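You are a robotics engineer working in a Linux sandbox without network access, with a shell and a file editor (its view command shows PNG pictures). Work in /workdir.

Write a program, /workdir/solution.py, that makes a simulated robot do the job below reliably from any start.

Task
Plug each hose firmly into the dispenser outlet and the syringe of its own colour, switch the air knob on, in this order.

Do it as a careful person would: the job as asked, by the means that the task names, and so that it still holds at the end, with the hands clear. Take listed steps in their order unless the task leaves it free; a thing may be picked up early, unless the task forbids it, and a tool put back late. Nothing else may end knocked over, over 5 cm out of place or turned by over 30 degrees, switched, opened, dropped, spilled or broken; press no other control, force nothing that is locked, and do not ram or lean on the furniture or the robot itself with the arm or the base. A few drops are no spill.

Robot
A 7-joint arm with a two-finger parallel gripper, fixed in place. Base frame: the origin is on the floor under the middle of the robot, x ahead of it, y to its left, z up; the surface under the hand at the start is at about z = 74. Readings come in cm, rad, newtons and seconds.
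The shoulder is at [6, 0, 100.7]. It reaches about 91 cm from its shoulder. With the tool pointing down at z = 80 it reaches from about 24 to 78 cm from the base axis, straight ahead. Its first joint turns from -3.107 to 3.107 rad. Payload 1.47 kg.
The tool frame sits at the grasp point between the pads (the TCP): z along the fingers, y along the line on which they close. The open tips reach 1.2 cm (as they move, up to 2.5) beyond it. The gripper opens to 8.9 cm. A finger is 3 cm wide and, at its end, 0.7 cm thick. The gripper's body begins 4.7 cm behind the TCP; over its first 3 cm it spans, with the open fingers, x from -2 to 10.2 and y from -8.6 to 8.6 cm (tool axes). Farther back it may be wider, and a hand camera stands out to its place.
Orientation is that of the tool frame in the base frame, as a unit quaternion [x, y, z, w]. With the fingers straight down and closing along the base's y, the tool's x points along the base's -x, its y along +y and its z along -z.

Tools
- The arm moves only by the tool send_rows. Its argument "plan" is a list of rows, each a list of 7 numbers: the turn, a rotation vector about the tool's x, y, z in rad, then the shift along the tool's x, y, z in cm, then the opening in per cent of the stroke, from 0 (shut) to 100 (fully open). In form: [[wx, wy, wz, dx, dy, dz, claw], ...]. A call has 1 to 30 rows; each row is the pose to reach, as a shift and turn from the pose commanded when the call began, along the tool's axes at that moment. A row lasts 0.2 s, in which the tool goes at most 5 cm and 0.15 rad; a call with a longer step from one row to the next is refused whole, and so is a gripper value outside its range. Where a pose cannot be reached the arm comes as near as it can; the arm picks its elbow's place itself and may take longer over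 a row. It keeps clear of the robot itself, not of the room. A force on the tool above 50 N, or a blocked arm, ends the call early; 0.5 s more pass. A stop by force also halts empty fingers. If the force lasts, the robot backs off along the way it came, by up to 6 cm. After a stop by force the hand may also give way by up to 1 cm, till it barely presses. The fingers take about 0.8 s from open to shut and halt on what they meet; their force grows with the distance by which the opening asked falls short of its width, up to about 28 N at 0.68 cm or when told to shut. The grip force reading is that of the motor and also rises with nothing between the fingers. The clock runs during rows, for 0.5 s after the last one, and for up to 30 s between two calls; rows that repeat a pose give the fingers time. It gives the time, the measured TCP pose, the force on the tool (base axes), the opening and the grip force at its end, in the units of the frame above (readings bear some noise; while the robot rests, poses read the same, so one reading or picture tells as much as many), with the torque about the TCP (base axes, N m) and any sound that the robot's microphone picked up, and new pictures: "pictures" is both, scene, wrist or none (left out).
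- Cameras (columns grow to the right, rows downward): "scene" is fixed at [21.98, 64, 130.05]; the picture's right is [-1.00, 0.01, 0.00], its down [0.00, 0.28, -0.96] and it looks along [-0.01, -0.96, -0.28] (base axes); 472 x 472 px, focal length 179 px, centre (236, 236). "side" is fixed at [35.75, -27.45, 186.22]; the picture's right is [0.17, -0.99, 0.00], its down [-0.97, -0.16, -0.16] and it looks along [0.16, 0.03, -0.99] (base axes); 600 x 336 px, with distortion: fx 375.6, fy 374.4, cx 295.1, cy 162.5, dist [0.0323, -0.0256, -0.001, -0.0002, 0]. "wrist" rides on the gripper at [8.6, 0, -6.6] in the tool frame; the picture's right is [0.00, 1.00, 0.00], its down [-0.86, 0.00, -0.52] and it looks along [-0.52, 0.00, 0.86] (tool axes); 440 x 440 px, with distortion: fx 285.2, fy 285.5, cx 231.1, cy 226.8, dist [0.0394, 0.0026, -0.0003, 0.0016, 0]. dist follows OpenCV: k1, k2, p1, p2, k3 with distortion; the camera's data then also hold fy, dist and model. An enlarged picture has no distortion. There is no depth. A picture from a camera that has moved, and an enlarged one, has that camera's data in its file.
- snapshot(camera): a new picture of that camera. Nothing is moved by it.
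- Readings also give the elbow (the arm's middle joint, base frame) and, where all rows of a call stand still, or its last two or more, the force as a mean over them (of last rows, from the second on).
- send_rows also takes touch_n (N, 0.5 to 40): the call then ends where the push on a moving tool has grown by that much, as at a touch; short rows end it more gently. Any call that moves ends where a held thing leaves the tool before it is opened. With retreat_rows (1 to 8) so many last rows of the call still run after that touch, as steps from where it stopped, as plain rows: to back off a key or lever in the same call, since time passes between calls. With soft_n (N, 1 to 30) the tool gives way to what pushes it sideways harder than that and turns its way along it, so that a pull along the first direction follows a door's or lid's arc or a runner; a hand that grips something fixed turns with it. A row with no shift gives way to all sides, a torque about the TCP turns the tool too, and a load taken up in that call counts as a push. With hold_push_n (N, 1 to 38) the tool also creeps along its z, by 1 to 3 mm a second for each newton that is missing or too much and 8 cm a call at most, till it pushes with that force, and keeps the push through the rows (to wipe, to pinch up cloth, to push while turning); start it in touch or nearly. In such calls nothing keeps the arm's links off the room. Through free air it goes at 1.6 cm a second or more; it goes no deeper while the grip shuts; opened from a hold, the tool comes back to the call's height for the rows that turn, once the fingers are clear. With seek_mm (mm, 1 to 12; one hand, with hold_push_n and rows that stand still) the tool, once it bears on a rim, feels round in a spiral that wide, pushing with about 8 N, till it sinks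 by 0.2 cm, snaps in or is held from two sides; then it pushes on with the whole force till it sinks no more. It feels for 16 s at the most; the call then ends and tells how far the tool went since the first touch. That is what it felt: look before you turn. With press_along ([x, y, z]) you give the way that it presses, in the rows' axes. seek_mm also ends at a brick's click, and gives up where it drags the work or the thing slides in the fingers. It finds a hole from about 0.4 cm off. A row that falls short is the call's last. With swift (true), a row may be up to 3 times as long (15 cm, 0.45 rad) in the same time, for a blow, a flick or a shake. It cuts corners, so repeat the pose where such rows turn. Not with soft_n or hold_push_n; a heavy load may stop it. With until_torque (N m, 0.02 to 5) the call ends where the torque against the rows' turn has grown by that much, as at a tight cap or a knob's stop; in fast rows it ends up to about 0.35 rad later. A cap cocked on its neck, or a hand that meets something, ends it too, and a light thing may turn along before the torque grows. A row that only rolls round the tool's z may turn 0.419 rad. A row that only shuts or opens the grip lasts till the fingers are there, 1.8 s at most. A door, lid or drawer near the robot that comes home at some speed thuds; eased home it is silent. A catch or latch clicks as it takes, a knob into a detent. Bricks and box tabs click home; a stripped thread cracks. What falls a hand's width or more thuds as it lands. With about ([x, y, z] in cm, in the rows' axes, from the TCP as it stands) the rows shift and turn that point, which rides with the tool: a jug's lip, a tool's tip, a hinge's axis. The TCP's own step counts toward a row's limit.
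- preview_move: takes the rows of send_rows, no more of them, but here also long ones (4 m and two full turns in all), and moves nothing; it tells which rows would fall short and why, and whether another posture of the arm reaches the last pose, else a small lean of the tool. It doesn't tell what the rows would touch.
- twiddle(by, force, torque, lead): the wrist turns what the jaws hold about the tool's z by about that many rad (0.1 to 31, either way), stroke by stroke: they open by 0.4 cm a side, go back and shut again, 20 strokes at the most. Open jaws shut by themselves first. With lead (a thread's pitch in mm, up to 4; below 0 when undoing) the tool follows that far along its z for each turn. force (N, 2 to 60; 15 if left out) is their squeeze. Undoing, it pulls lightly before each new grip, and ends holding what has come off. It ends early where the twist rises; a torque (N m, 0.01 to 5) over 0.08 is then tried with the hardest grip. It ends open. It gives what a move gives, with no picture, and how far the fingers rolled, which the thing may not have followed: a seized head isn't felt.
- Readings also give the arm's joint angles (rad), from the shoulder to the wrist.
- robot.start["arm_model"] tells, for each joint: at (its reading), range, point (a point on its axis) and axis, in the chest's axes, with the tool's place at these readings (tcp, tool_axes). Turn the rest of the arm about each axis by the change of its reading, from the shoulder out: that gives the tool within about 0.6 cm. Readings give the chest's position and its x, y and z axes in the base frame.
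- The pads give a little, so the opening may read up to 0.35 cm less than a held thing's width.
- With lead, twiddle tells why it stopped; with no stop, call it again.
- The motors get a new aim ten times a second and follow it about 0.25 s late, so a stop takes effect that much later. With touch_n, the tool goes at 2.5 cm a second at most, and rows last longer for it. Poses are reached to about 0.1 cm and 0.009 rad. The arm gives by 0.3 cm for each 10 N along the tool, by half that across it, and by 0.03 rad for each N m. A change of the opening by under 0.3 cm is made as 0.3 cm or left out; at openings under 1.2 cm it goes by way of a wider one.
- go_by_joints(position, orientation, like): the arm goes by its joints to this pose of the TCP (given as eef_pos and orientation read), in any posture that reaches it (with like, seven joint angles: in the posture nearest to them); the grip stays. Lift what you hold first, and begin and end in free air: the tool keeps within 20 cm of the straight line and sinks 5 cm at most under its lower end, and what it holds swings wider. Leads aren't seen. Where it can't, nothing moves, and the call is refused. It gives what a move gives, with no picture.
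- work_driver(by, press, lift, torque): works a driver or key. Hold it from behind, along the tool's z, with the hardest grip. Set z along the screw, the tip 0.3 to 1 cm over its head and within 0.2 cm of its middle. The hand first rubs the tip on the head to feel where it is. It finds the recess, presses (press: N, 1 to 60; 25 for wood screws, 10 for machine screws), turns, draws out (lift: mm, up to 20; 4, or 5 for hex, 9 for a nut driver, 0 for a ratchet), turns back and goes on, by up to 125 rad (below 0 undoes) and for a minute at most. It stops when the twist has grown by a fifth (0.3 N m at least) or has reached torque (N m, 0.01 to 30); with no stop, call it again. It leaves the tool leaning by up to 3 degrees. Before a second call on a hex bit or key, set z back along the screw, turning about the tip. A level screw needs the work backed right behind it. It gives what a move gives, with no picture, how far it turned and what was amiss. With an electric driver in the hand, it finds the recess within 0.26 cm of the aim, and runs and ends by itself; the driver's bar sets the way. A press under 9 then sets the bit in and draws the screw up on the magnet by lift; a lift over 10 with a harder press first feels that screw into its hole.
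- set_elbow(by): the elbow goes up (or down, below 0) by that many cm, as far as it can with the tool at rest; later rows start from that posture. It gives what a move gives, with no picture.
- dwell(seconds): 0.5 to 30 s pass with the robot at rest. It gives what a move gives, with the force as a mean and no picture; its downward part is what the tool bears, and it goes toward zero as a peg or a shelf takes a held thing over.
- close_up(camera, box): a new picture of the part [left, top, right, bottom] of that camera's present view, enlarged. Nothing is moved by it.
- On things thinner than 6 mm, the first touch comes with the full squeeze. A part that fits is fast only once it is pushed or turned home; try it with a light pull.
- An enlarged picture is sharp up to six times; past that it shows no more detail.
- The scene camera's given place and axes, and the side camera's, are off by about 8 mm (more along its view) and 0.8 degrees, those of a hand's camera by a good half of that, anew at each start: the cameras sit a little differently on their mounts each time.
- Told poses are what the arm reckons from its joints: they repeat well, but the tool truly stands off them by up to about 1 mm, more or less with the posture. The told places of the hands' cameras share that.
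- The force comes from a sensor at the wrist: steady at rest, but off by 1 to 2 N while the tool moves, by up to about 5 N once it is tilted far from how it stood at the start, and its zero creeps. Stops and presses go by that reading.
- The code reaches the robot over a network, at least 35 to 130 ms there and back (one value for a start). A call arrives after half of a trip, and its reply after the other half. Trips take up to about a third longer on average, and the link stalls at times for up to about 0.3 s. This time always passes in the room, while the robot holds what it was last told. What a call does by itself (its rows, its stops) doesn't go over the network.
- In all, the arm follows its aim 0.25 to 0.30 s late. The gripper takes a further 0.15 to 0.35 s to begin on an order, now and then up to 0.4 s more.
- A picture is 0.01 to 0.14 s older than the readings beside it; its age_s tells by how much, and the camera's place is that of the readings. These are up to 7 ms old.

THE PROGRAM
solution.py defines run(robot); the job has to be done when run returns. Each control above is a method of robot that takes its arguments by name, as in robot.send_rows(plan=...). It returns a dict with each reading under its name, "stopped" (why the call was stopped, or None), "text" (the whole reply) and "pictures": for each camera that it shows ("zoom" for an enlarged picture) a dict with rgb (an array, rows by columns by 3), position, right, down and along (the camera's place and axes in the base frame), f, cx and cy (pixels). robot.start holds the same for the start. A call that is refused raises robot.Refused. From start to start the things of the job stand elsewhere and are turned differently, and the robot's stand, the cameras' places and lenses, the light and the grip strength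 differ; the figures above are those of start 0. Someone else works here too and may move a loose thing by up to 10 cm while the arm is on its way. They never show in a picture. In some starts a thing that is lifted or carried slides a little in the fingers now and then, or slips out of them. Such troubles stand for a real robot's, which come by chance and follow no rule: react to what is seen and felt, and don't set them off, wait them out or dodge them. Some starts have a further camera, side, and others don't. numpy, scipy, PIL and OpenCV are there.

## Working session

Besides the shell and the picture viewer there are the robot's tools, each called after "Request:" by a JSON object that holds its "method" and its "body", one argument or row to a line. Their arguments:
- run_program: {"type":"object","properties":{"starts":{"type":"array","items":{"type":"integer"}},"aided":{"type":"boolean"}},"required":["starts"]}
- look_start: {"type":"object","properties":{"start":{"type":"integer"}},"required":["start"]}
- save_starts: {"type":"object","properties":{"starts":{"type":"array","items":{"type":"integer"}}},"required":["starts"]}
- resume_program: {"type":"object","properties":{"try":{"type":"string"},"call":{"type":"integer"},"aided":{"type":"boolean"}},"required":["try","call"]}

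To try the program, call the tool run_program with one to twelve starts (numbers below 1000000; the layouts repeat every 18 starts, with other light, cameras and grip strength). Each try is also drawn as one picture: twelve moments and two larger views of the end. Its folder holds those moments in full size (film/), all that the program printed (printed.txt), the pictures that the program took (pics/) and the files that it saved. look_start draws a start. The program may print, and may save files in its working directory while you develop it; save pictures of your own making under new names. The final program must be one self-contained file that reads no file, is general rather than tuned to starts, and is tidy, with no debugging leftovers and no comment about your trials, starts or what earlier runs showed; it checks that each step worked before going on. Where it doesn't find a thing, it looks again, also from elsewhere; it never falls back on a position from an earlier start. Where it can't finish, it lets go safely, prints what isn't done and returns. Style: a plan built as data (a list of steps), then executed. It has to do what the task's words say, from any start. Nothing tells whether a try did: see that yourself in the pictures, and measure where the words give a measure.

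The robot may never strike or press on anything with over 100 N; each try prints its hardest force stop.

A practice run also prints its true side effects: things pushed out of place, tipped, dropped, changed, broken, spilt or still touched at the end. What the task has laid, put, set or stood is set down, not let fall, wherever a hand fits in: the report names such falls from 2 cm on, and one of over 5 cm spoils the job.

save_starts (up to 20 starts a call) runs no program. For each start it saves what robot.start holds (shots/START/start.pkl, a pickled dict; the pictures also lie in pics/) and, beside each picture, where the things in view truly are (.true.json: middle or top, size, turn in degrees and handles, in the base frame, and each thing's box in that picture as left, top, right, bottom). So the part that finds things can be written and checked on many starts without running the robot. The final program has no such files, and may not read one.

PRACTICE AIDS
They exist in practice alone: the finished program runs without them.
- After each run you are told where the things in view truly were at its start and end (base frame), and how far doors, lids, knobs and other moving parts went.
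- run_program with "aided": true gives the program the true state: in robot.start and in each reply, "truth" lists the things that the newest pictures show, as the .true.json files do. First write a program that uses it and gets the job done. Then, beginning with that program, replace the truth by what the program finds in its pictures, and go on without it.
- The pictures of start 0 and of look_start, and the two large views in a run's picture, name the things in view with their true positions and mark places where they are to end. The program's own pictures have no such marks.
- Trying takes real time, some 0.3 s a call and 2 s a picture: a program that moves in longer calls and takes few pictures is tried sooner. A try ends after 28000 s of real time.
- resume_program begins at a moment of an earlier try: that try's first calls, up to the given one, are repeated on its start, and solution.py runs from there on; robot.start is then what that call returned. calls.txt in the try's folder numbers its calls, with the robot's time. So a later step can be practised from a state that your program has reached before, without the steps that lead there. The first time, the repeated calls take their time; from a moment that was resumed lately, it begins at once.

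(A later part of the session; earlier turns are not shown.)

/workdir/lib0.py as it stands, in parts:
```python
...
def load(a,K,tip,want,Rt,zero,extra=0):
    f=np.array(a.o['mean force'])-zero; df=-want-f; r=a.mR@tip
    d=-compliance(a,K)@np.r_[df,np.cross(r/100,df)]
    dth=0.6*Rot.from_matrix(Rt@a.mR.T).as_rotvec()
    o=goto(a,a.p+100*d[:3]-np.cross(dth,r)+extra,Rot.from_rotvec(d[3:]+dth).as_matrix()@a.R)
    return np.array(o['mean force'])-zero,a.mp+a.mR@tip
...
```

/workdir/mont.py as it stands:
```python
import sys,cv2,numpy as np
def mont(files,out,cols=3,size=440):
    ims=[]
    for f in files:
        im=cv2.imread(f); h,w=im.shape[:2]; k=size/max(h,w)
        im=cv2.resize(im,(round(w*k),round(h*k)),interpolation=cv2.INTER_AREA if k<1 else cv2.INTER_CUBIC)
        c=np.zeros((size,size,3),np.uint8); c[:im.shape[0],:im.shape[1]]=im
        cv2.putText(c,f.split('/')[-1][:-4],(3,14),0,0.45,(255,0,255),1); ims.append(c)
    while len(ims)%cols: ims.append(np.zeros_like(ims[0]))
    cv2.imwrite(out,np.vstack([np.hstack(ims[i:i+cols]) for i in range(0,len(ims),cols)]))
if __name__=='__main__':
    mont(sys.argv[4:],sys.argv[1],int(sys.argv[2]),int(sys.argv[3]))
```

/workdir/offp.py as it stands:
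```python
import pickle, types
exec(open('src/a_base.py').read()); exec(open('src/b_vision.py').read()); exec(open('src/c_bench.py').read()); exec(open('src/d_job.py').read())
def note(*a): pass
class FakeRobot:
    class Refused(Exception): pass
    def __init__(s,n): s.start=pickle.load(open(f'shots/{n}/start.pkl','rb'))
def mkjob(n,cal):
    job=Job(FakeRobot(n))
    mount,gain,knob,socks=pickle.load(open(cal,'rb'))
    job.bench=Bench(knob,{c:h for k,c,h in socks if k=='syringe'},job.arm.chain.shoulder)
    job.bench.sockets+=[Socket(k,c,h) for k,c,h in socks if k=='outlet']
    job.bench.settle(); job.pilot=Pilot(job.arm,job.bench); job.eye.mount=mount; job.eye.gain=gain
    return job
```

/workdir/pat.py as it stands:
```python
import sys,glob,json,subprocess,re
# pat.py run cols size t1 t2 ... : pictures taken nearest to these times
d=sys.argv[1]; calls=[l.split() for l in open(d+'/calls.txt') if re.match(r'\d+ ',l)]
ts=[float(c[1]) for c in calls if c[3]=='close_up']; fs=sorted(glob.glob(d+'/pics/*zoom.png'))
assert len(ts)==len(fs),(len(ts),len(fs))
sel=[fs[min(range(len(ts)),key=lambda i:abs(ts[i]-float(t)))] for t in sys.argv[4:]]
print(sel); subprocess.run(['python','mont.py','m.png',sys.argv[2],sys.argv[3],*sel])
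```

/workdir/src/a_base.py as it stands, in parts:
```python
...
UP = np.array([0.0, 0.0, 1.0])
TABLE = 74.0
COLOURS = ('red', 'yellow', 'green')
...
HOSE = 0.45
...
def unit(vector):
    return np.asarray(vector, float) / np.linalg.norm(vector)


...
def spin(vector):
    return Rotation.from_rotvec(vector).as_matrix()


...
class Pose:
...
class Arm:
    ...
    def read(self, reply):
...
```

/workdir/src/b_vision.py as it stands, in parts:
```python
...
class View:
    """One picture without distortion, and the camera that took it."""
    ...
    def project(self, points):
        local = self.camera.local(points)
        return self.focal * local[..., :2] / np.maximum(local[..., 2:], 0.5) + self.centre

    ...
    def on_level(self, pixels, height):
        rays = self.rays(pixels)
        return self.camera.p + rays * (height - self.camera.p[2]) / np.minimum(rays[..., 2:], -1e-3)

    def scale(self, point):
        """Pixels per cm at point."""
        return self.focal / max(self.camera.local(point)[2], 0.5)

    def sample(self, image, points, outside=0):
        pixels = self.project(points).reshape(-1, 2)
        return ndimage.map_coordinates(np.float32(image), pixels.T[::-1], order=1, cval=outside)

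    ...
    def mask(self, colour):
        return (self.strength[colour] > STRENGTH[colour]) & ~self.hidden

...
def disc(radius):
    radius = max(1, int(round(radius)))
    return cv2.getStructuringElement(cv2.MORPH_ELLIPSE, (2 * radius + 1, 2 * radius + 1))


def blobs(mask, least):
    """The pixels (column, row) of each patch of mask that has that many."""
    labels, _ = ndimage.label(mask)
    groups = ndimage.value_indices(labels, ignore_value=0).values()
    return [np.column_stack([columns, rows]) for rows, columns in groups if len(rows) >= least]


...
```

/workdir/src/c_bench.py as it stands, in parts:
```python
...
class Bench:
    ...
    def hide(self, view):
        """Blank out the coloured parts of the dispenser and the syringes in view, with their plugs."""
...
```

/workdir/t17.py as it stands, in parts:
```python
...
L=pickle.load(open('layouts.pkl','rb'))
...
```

View /workdir/runs/020_start2/film.png

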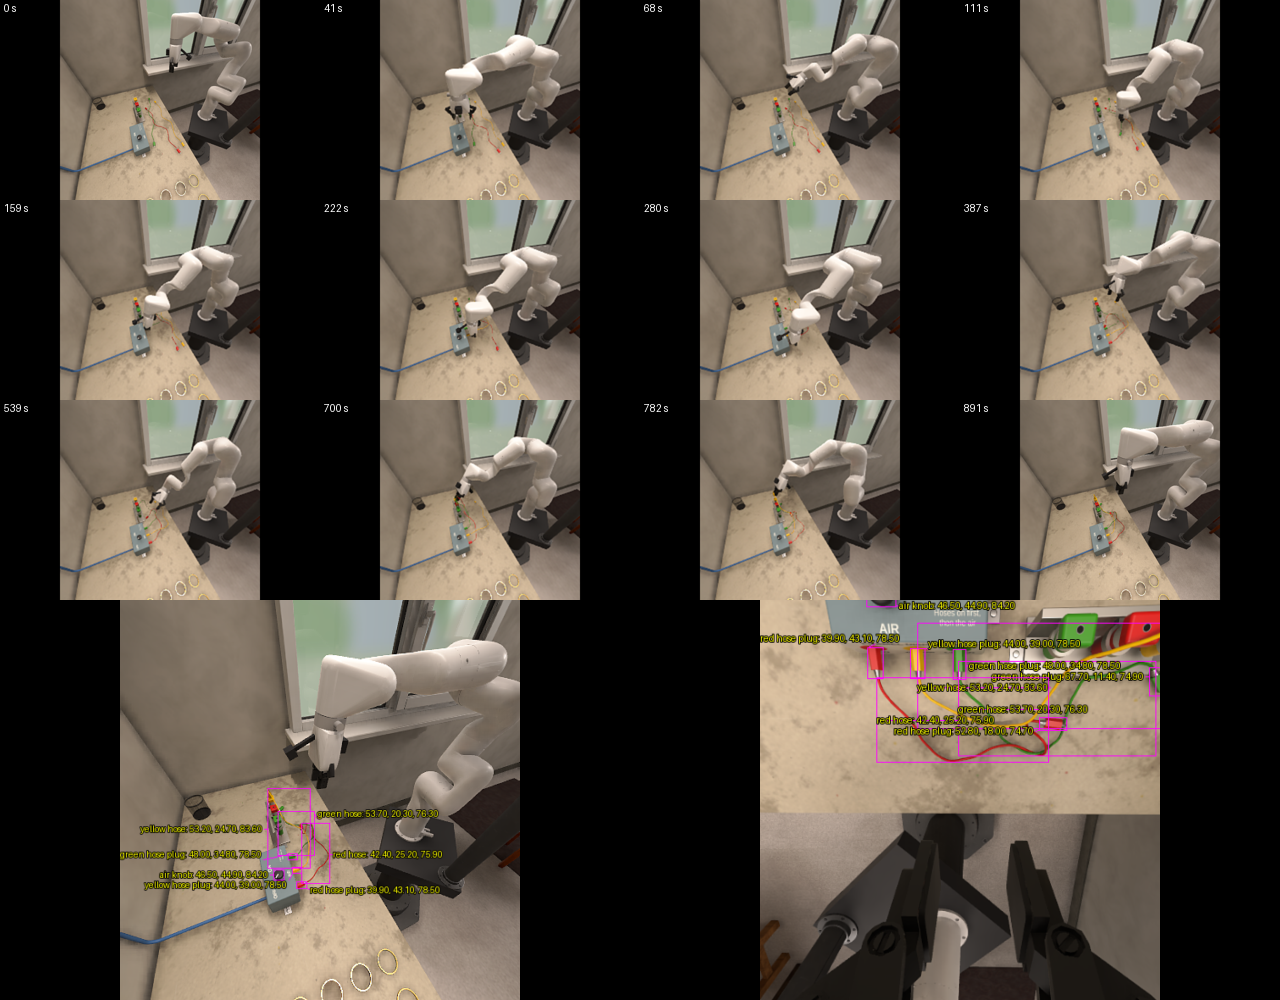

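```bash
cd /workdir && python pat.py runs/020_start2 4 400 85 90 125 175 247 298 378 381 416 437 472 506; grep -n "" runs/020_start2/calls.txt | awk '$2>485 && $2<510' 
```

```text
['runs/020_start2/pics/067_zoom.png', 'runs/020_start2/pics/074_zoom.png', 'runs/020_start2/pics/097_zoom.png', 'runs/020_start2/pics/133_zoom.png', 'runs/020_start2/pics/185_zoom.png', 'runs/020_start2/pics/221_zoom.png', 'runs/020_start2/pics/273_zoom.png', 'runs/020_start2/pics/275_zoom.png', 'runs/020_start2/pics/291_zoom.png', 'runs/020_start2/pics/304_zoom.png', 'runs/020_start2/pics/319_zoom.png', 'runs/020_start2/pics/339_zoom.png']
285:285 489.5 s send_rows
286:286 491.5 s send_rows
287:287 492.8 s send_rows
288:288 494.5 s send_rows
289:289 496.0 s send_rows
290:290 497.3 s go_by_joints
291:291 499.0 s send_rows
292:292 500.2 s send_rows
293:293 501.9 s send_rows
294:294 503.3 s send_rows
295:295 504.8 s go_by_joints
296:296 506.9 s send_rows
297:297 507.1 s close_up
```

View /workdir/m.png

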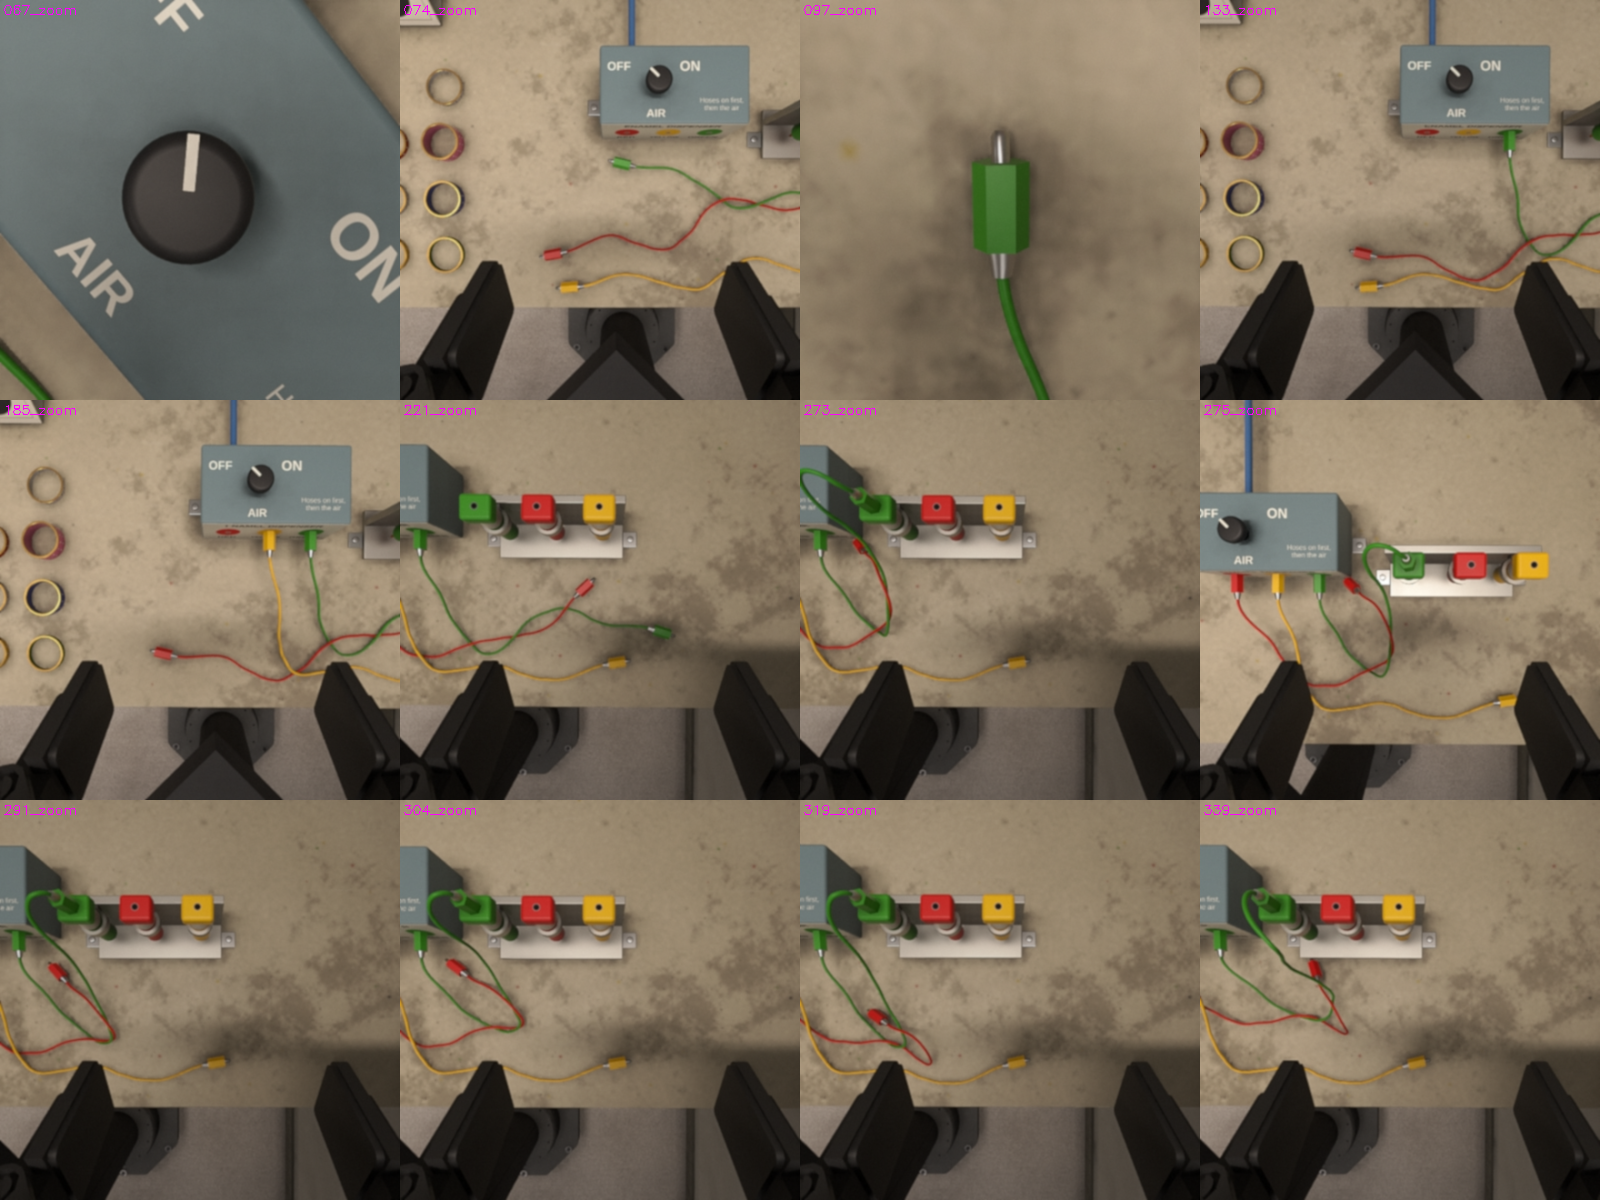

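```bash
cd /workdir && cat t20.py | head -40; cat pat.py; python pat.py runs/020_start2 3 500 548 603 670 700 730 882
```

```text
import sys,glob,json,time
__name__='x'
exec(open('offp.py').read())
def pic(f):
    c=json.load(open(f[:-4]+'.json')); c['rgb']=cv2.imread(f)[:,:,::-1]; return c
def show(run,n,names,out):
    job=mkjob(n,f'{run}/cal.pkl'); tiles=[]
    for nm in names:
        v=job.bench.hide(View(pic(f'{run}/pics/{nm}_zoom.png'),job.eye.mount,job.eye.gain))
        img=np.uint8(np.clip(v.image,0,255))[:,:,::-1].copy(); t0=time.time()
        for c in COLOURS:
            for p in find_plugs(v,c):
                h=cv2.convexHull(np.int32(v.project(p(PLUG_BODY)))); cv2.polylines(img,[h],True,(255,0,255),1)
                cv2.line(img,np.int32(v.project(p([1.3,0,0]))),np.int32(v.project(p([3,0,0]))),(255,255,255),2)
            for q,a in find_hose(v,c): cv2.circle(img,np.int32(v.project(q)),2,(255,0,0),-1)
        print(nm,v.image.shape,round(time.time()-t0,2)); tiles.append(cv2.resize(img,(620,620),interpolation=cv2.INTER_AREA))
    return tiles
t=show('runs/017_start7',7,['076','180'],0)+show('runs/017_start6',6,['123','365','401'],0)+show('runs/017_start17',17,['107'],0)
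cv2.imwrite('m.png',np.vstack([np.hstack(t[:3]),np.hstack(t[3:])]))
import sys,glob,json,subprocess,re
# pat.py run cols size t1 t2 ... : pictures taken nearest to these times
d=sys.argv[1]; calls=[l.split() for l in open(d+'/calls.txt') if re.match(r'\d+ ',l)]
ts=[float(c[1]) for c in calls if c[3]=='close_up']; fs=sorted(glob.glob(d+'/pics/*zoom.png'))
assert len(ts)==len(fs),(len(ts),len(fs))
sel=[fs[min(range(len(ts)),key=lambda i:abs(ts[i]-float(t)))] for t in sys.argv[4:]]
print(sel); subprocess.run(['python','mont.py','m.png',sys.argv[2],sys.argv[3],*sel])
['runs/020_start2/pics/360_zoom.png', 'runs/020_start2/pics/402_zoom.png', 'runs/020_start2/pics/439_zoom.png', 'runs/020_start2/pics/458_zoom.png', 'runs/020_start2/pics/479_zoom.png', 'runs/020_start2/pics/574_zoom.png']
```

View /workdir/m.png

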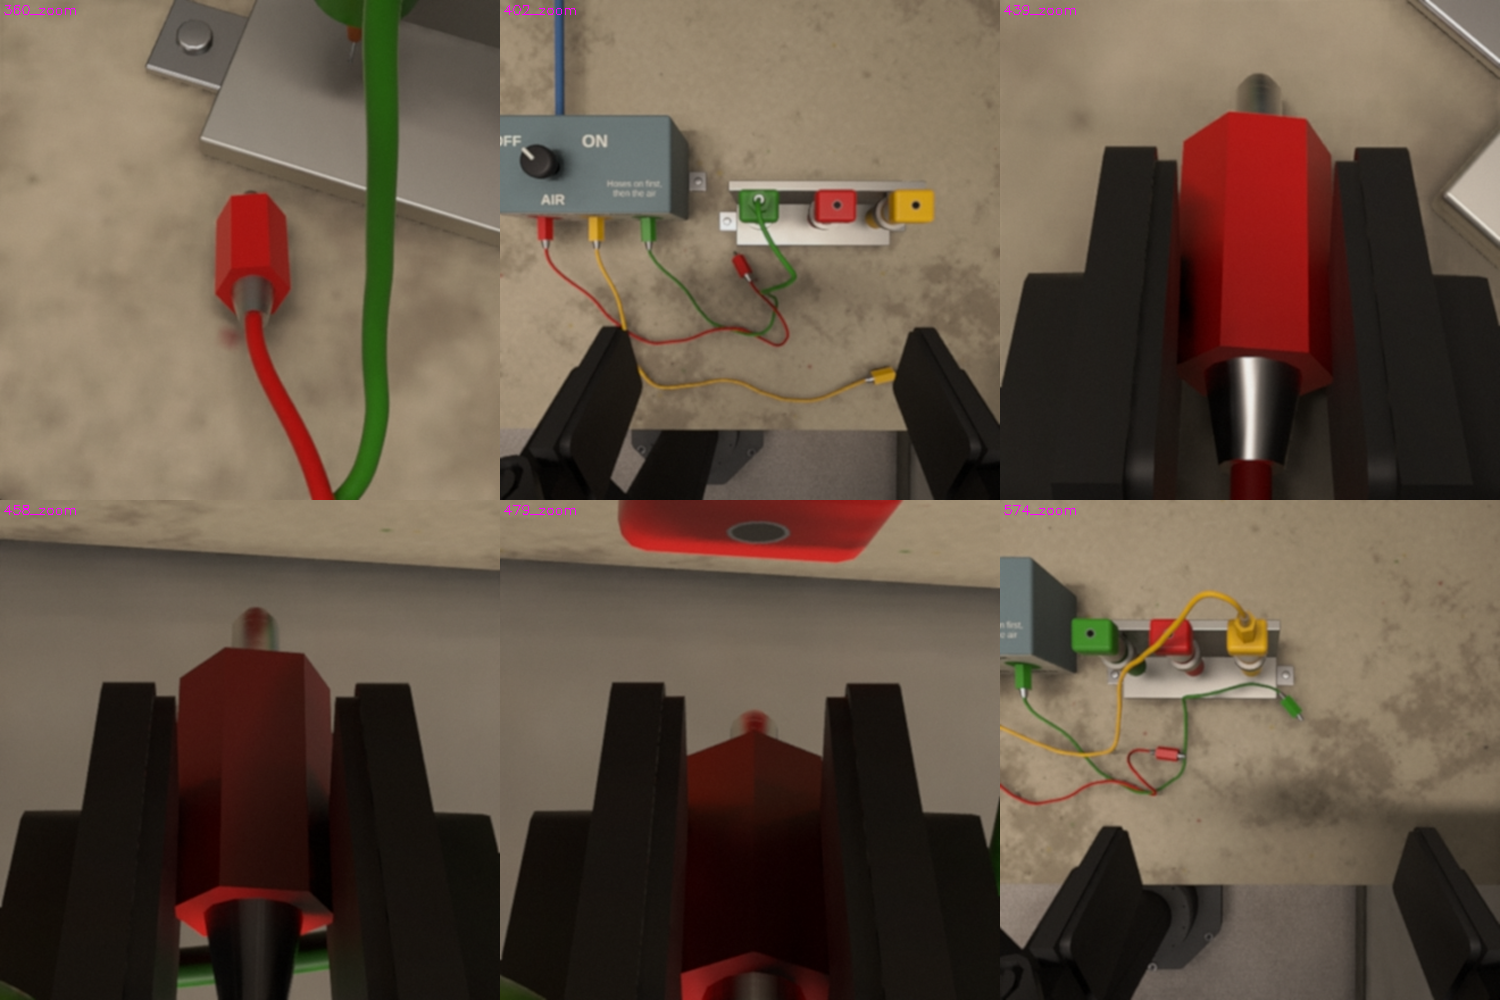

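```bash
cd /workdir && cat > t22.py <<'EOF'
__name__='x'
exec(open('t17.py').read())
tiles=[]
for n in range(18):
    l=L[n]; T=Pose(np.array([l['knob'][0],l['knob'][1],0.]),spin(np.radians(l['yaw'])*UP))
    best=None
    for m in (n,n+18,n+36):
        try: s=pickle.load(open(f'shots/{m}/start.pkl','rb'))
        except Exception: continue
        for cam in ('side','scene'):
            if cam in s['pictures']:
                v=View(s['pictures'][cam],np.zeros(6),np.ones(3)); c=T([-15,-15,74.3])
                sc=v.scale(c)*abs(unit(c-v.camera.p)[2])
                if best is None or sc>best[0]: best=(sc,v,np.asarray(s['pictures'][cam]['rgb']),cam)
    _,v,rgb,cam=best
    uu,vv=np.meshgrid(np.linspace(4,-32,200),np.linspace(25,-58,460),indexing='ij')
    px=v.project(T(np.stack([uu,vv,np.full_like(uu,74.3)],-1))).astype(np.float32)
    im=cv2.remap(rgb[:,:,::-1].copy(),px[...,0],px[...,1],cv2.INTER_CUBIC); cv2.putText(im,f'{n}',(2,14),0,0.5,(255,0,255),2); tiles.append(im)
cv2.imwrite('m.png',np.vstack([np.hstack(tiles[i:i+3]) for i in range(0,18,3)]))
EOF
python t22.py; ls shots
```

```text
0
1
10
11
12
13
14
15
16
17
2
3
4
5
6
7
8
9
```

View /workdir/m.png

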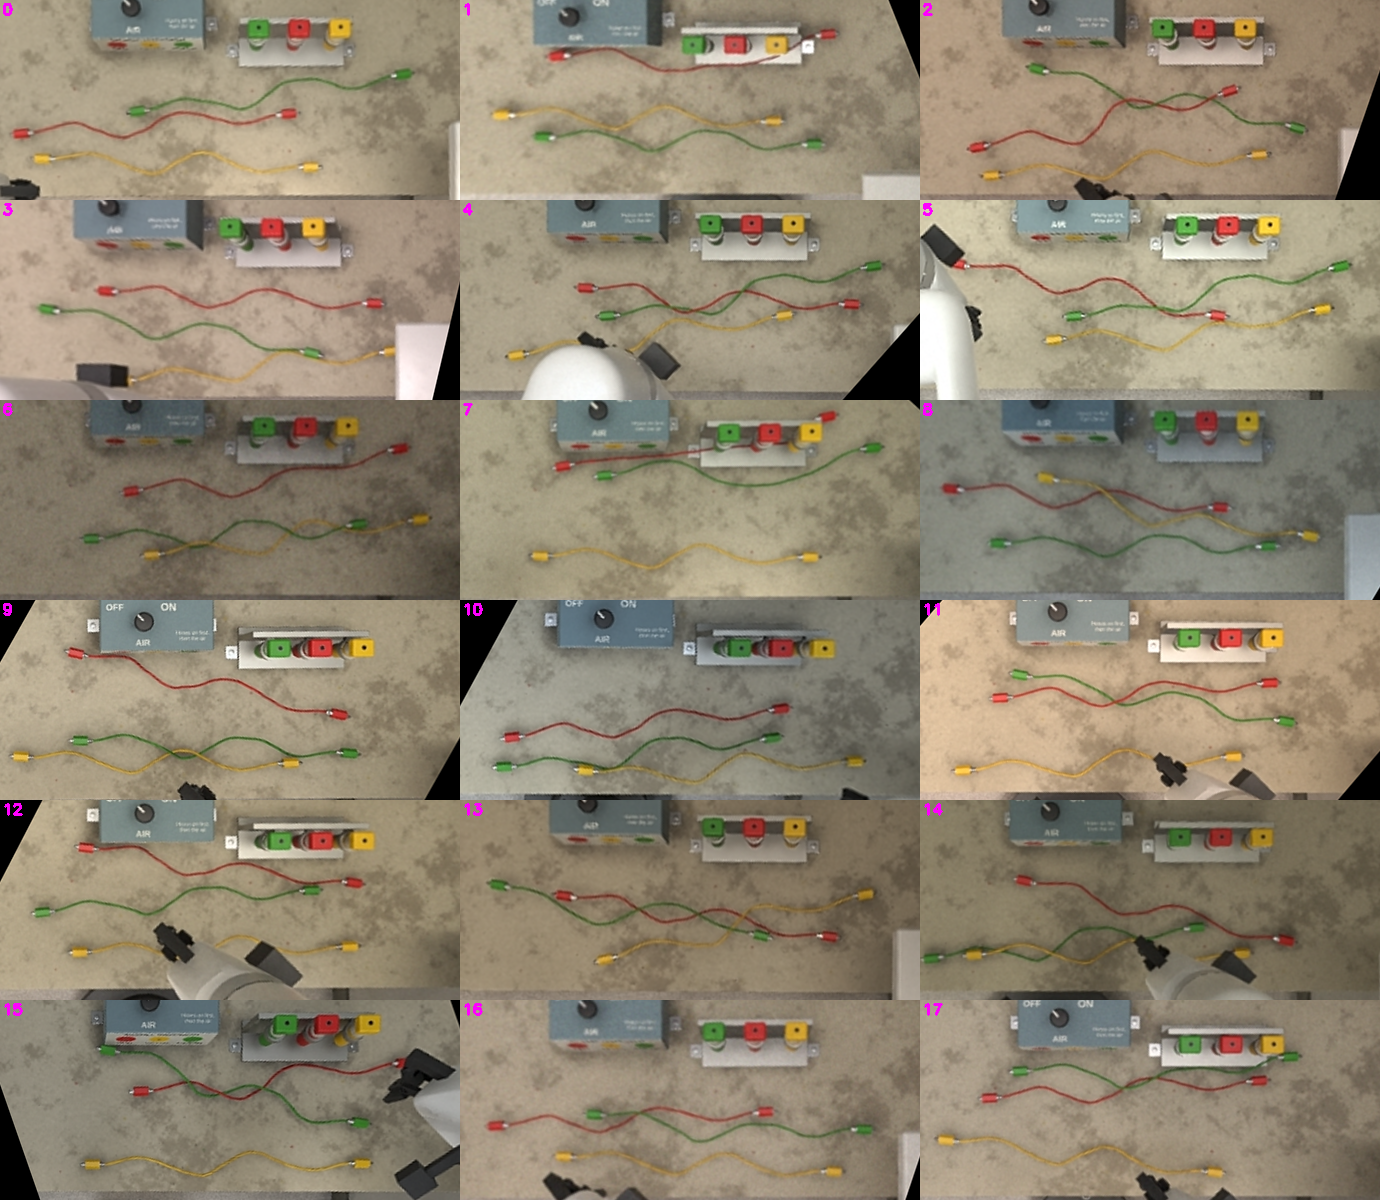

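```bash
cd /workdir && cp -r src src_v2 && cat >> src/b_vision.py <<'EOF'


def find_crossings(view, under, over):
    """Points on the table where the hose of one colour is cut in two by the other."""
    beside = ndimage.binary_dilation(view.mask(over), disc(0.3 * view.table_scale))
    pieces = [pixels[beside[pixels[:, 1], pixels[:, 0]]] for pixels in blobs(view.mask(under), 0.3 * view.table_scale ** 2)]
    ends, found = [view.on_level(pixels, TABLE + HOSE) for pixels in pieces if len(pixels)], []
    for one, other in itertools.combinations(ends, 2):
        gaps = np.linalg.norm(one[:, None] - other, axis=2)
        if gaps.min() < 4:
            found.append(one[gaps.min(1).argmin()])
    return found


def carve(views, colour, points):
    """Which of the points have that colour in all views that show them, and in two at least."""
    votes = []
    for view in views:
        reach = disc(0.3 * view.scale(points.mean(0)))
        vote = np.where(view.clutter | (view.image.max(2) < 45), 0, -len(views))
        vote[ndimage.binary_dilation(view.mask(colour), reach)] = 1
        votes.append(view.sample(vote, points))
    return np.sum(votes, axis=0) > 1.5
EOF
cat > t23.py <<'EOF'
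import sys,glob,json,time
__name__='x'
exec(open('offp.py').read())
def pic(f):
    c=json.load(open(f[:-4]+'.json')); c['rgb']=cv2.imread(f)[:,:,::-1]; return c
BGR={'red':(0,0,255),'green':(0,200,0),'yellow':(0,220,255)}
def show(run,n,names):
    job=mkjob(n,f'{run}/cal.pkl'); tiles=[]
    for nm in names:
        v=job.bench.hide(View(pic(f'{run}/pics/{nm}_zoom.png'),job.eye.mount,job.eye.gain))
        img=np.uint8(np.clip(v.image,0,255))[:,:,::-1].copy(); t0=time.time()
        for a,b in itertools.permutations(COLOURS,2):
            for q in find_crossings(v,a,b): cv2.circle(img,np.int32(v.project(q)),14,BGR[b],2)
        print(nm,v.image.shape,v.table_scale,round(time.time()-t0,2)); h=len(img); tiles.append(cv2.resize(img[h*3//10:h*8//10],(800,400),interpolation=cv2.INTER_AREA))
    return tiles
if len(sys.argv)<2:
    t=show('runs/020_start2',2,['074','133','185','221'])+show('runs/017_start6',6,['123','365'])
    cv2.imwrite('m.png',np.vstack([np.hstack(t[i:i+2]) for i in (0,2,4)]))
EOF
python t23.py
```

```text
074 (440, 440, 3) 7.088596582152725 0.05
133 (440, 440, 3) 7.0973092091914305 0.05
185 (440, 440, 3) 7.103773458589848 0.04
221 (440, 440, 3) 7.097931322532285 0.05
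123 (440, 440, 3) 7.153199998147017 0.04
365 (440, 440, 3) 7.148701318225464 0.04
```

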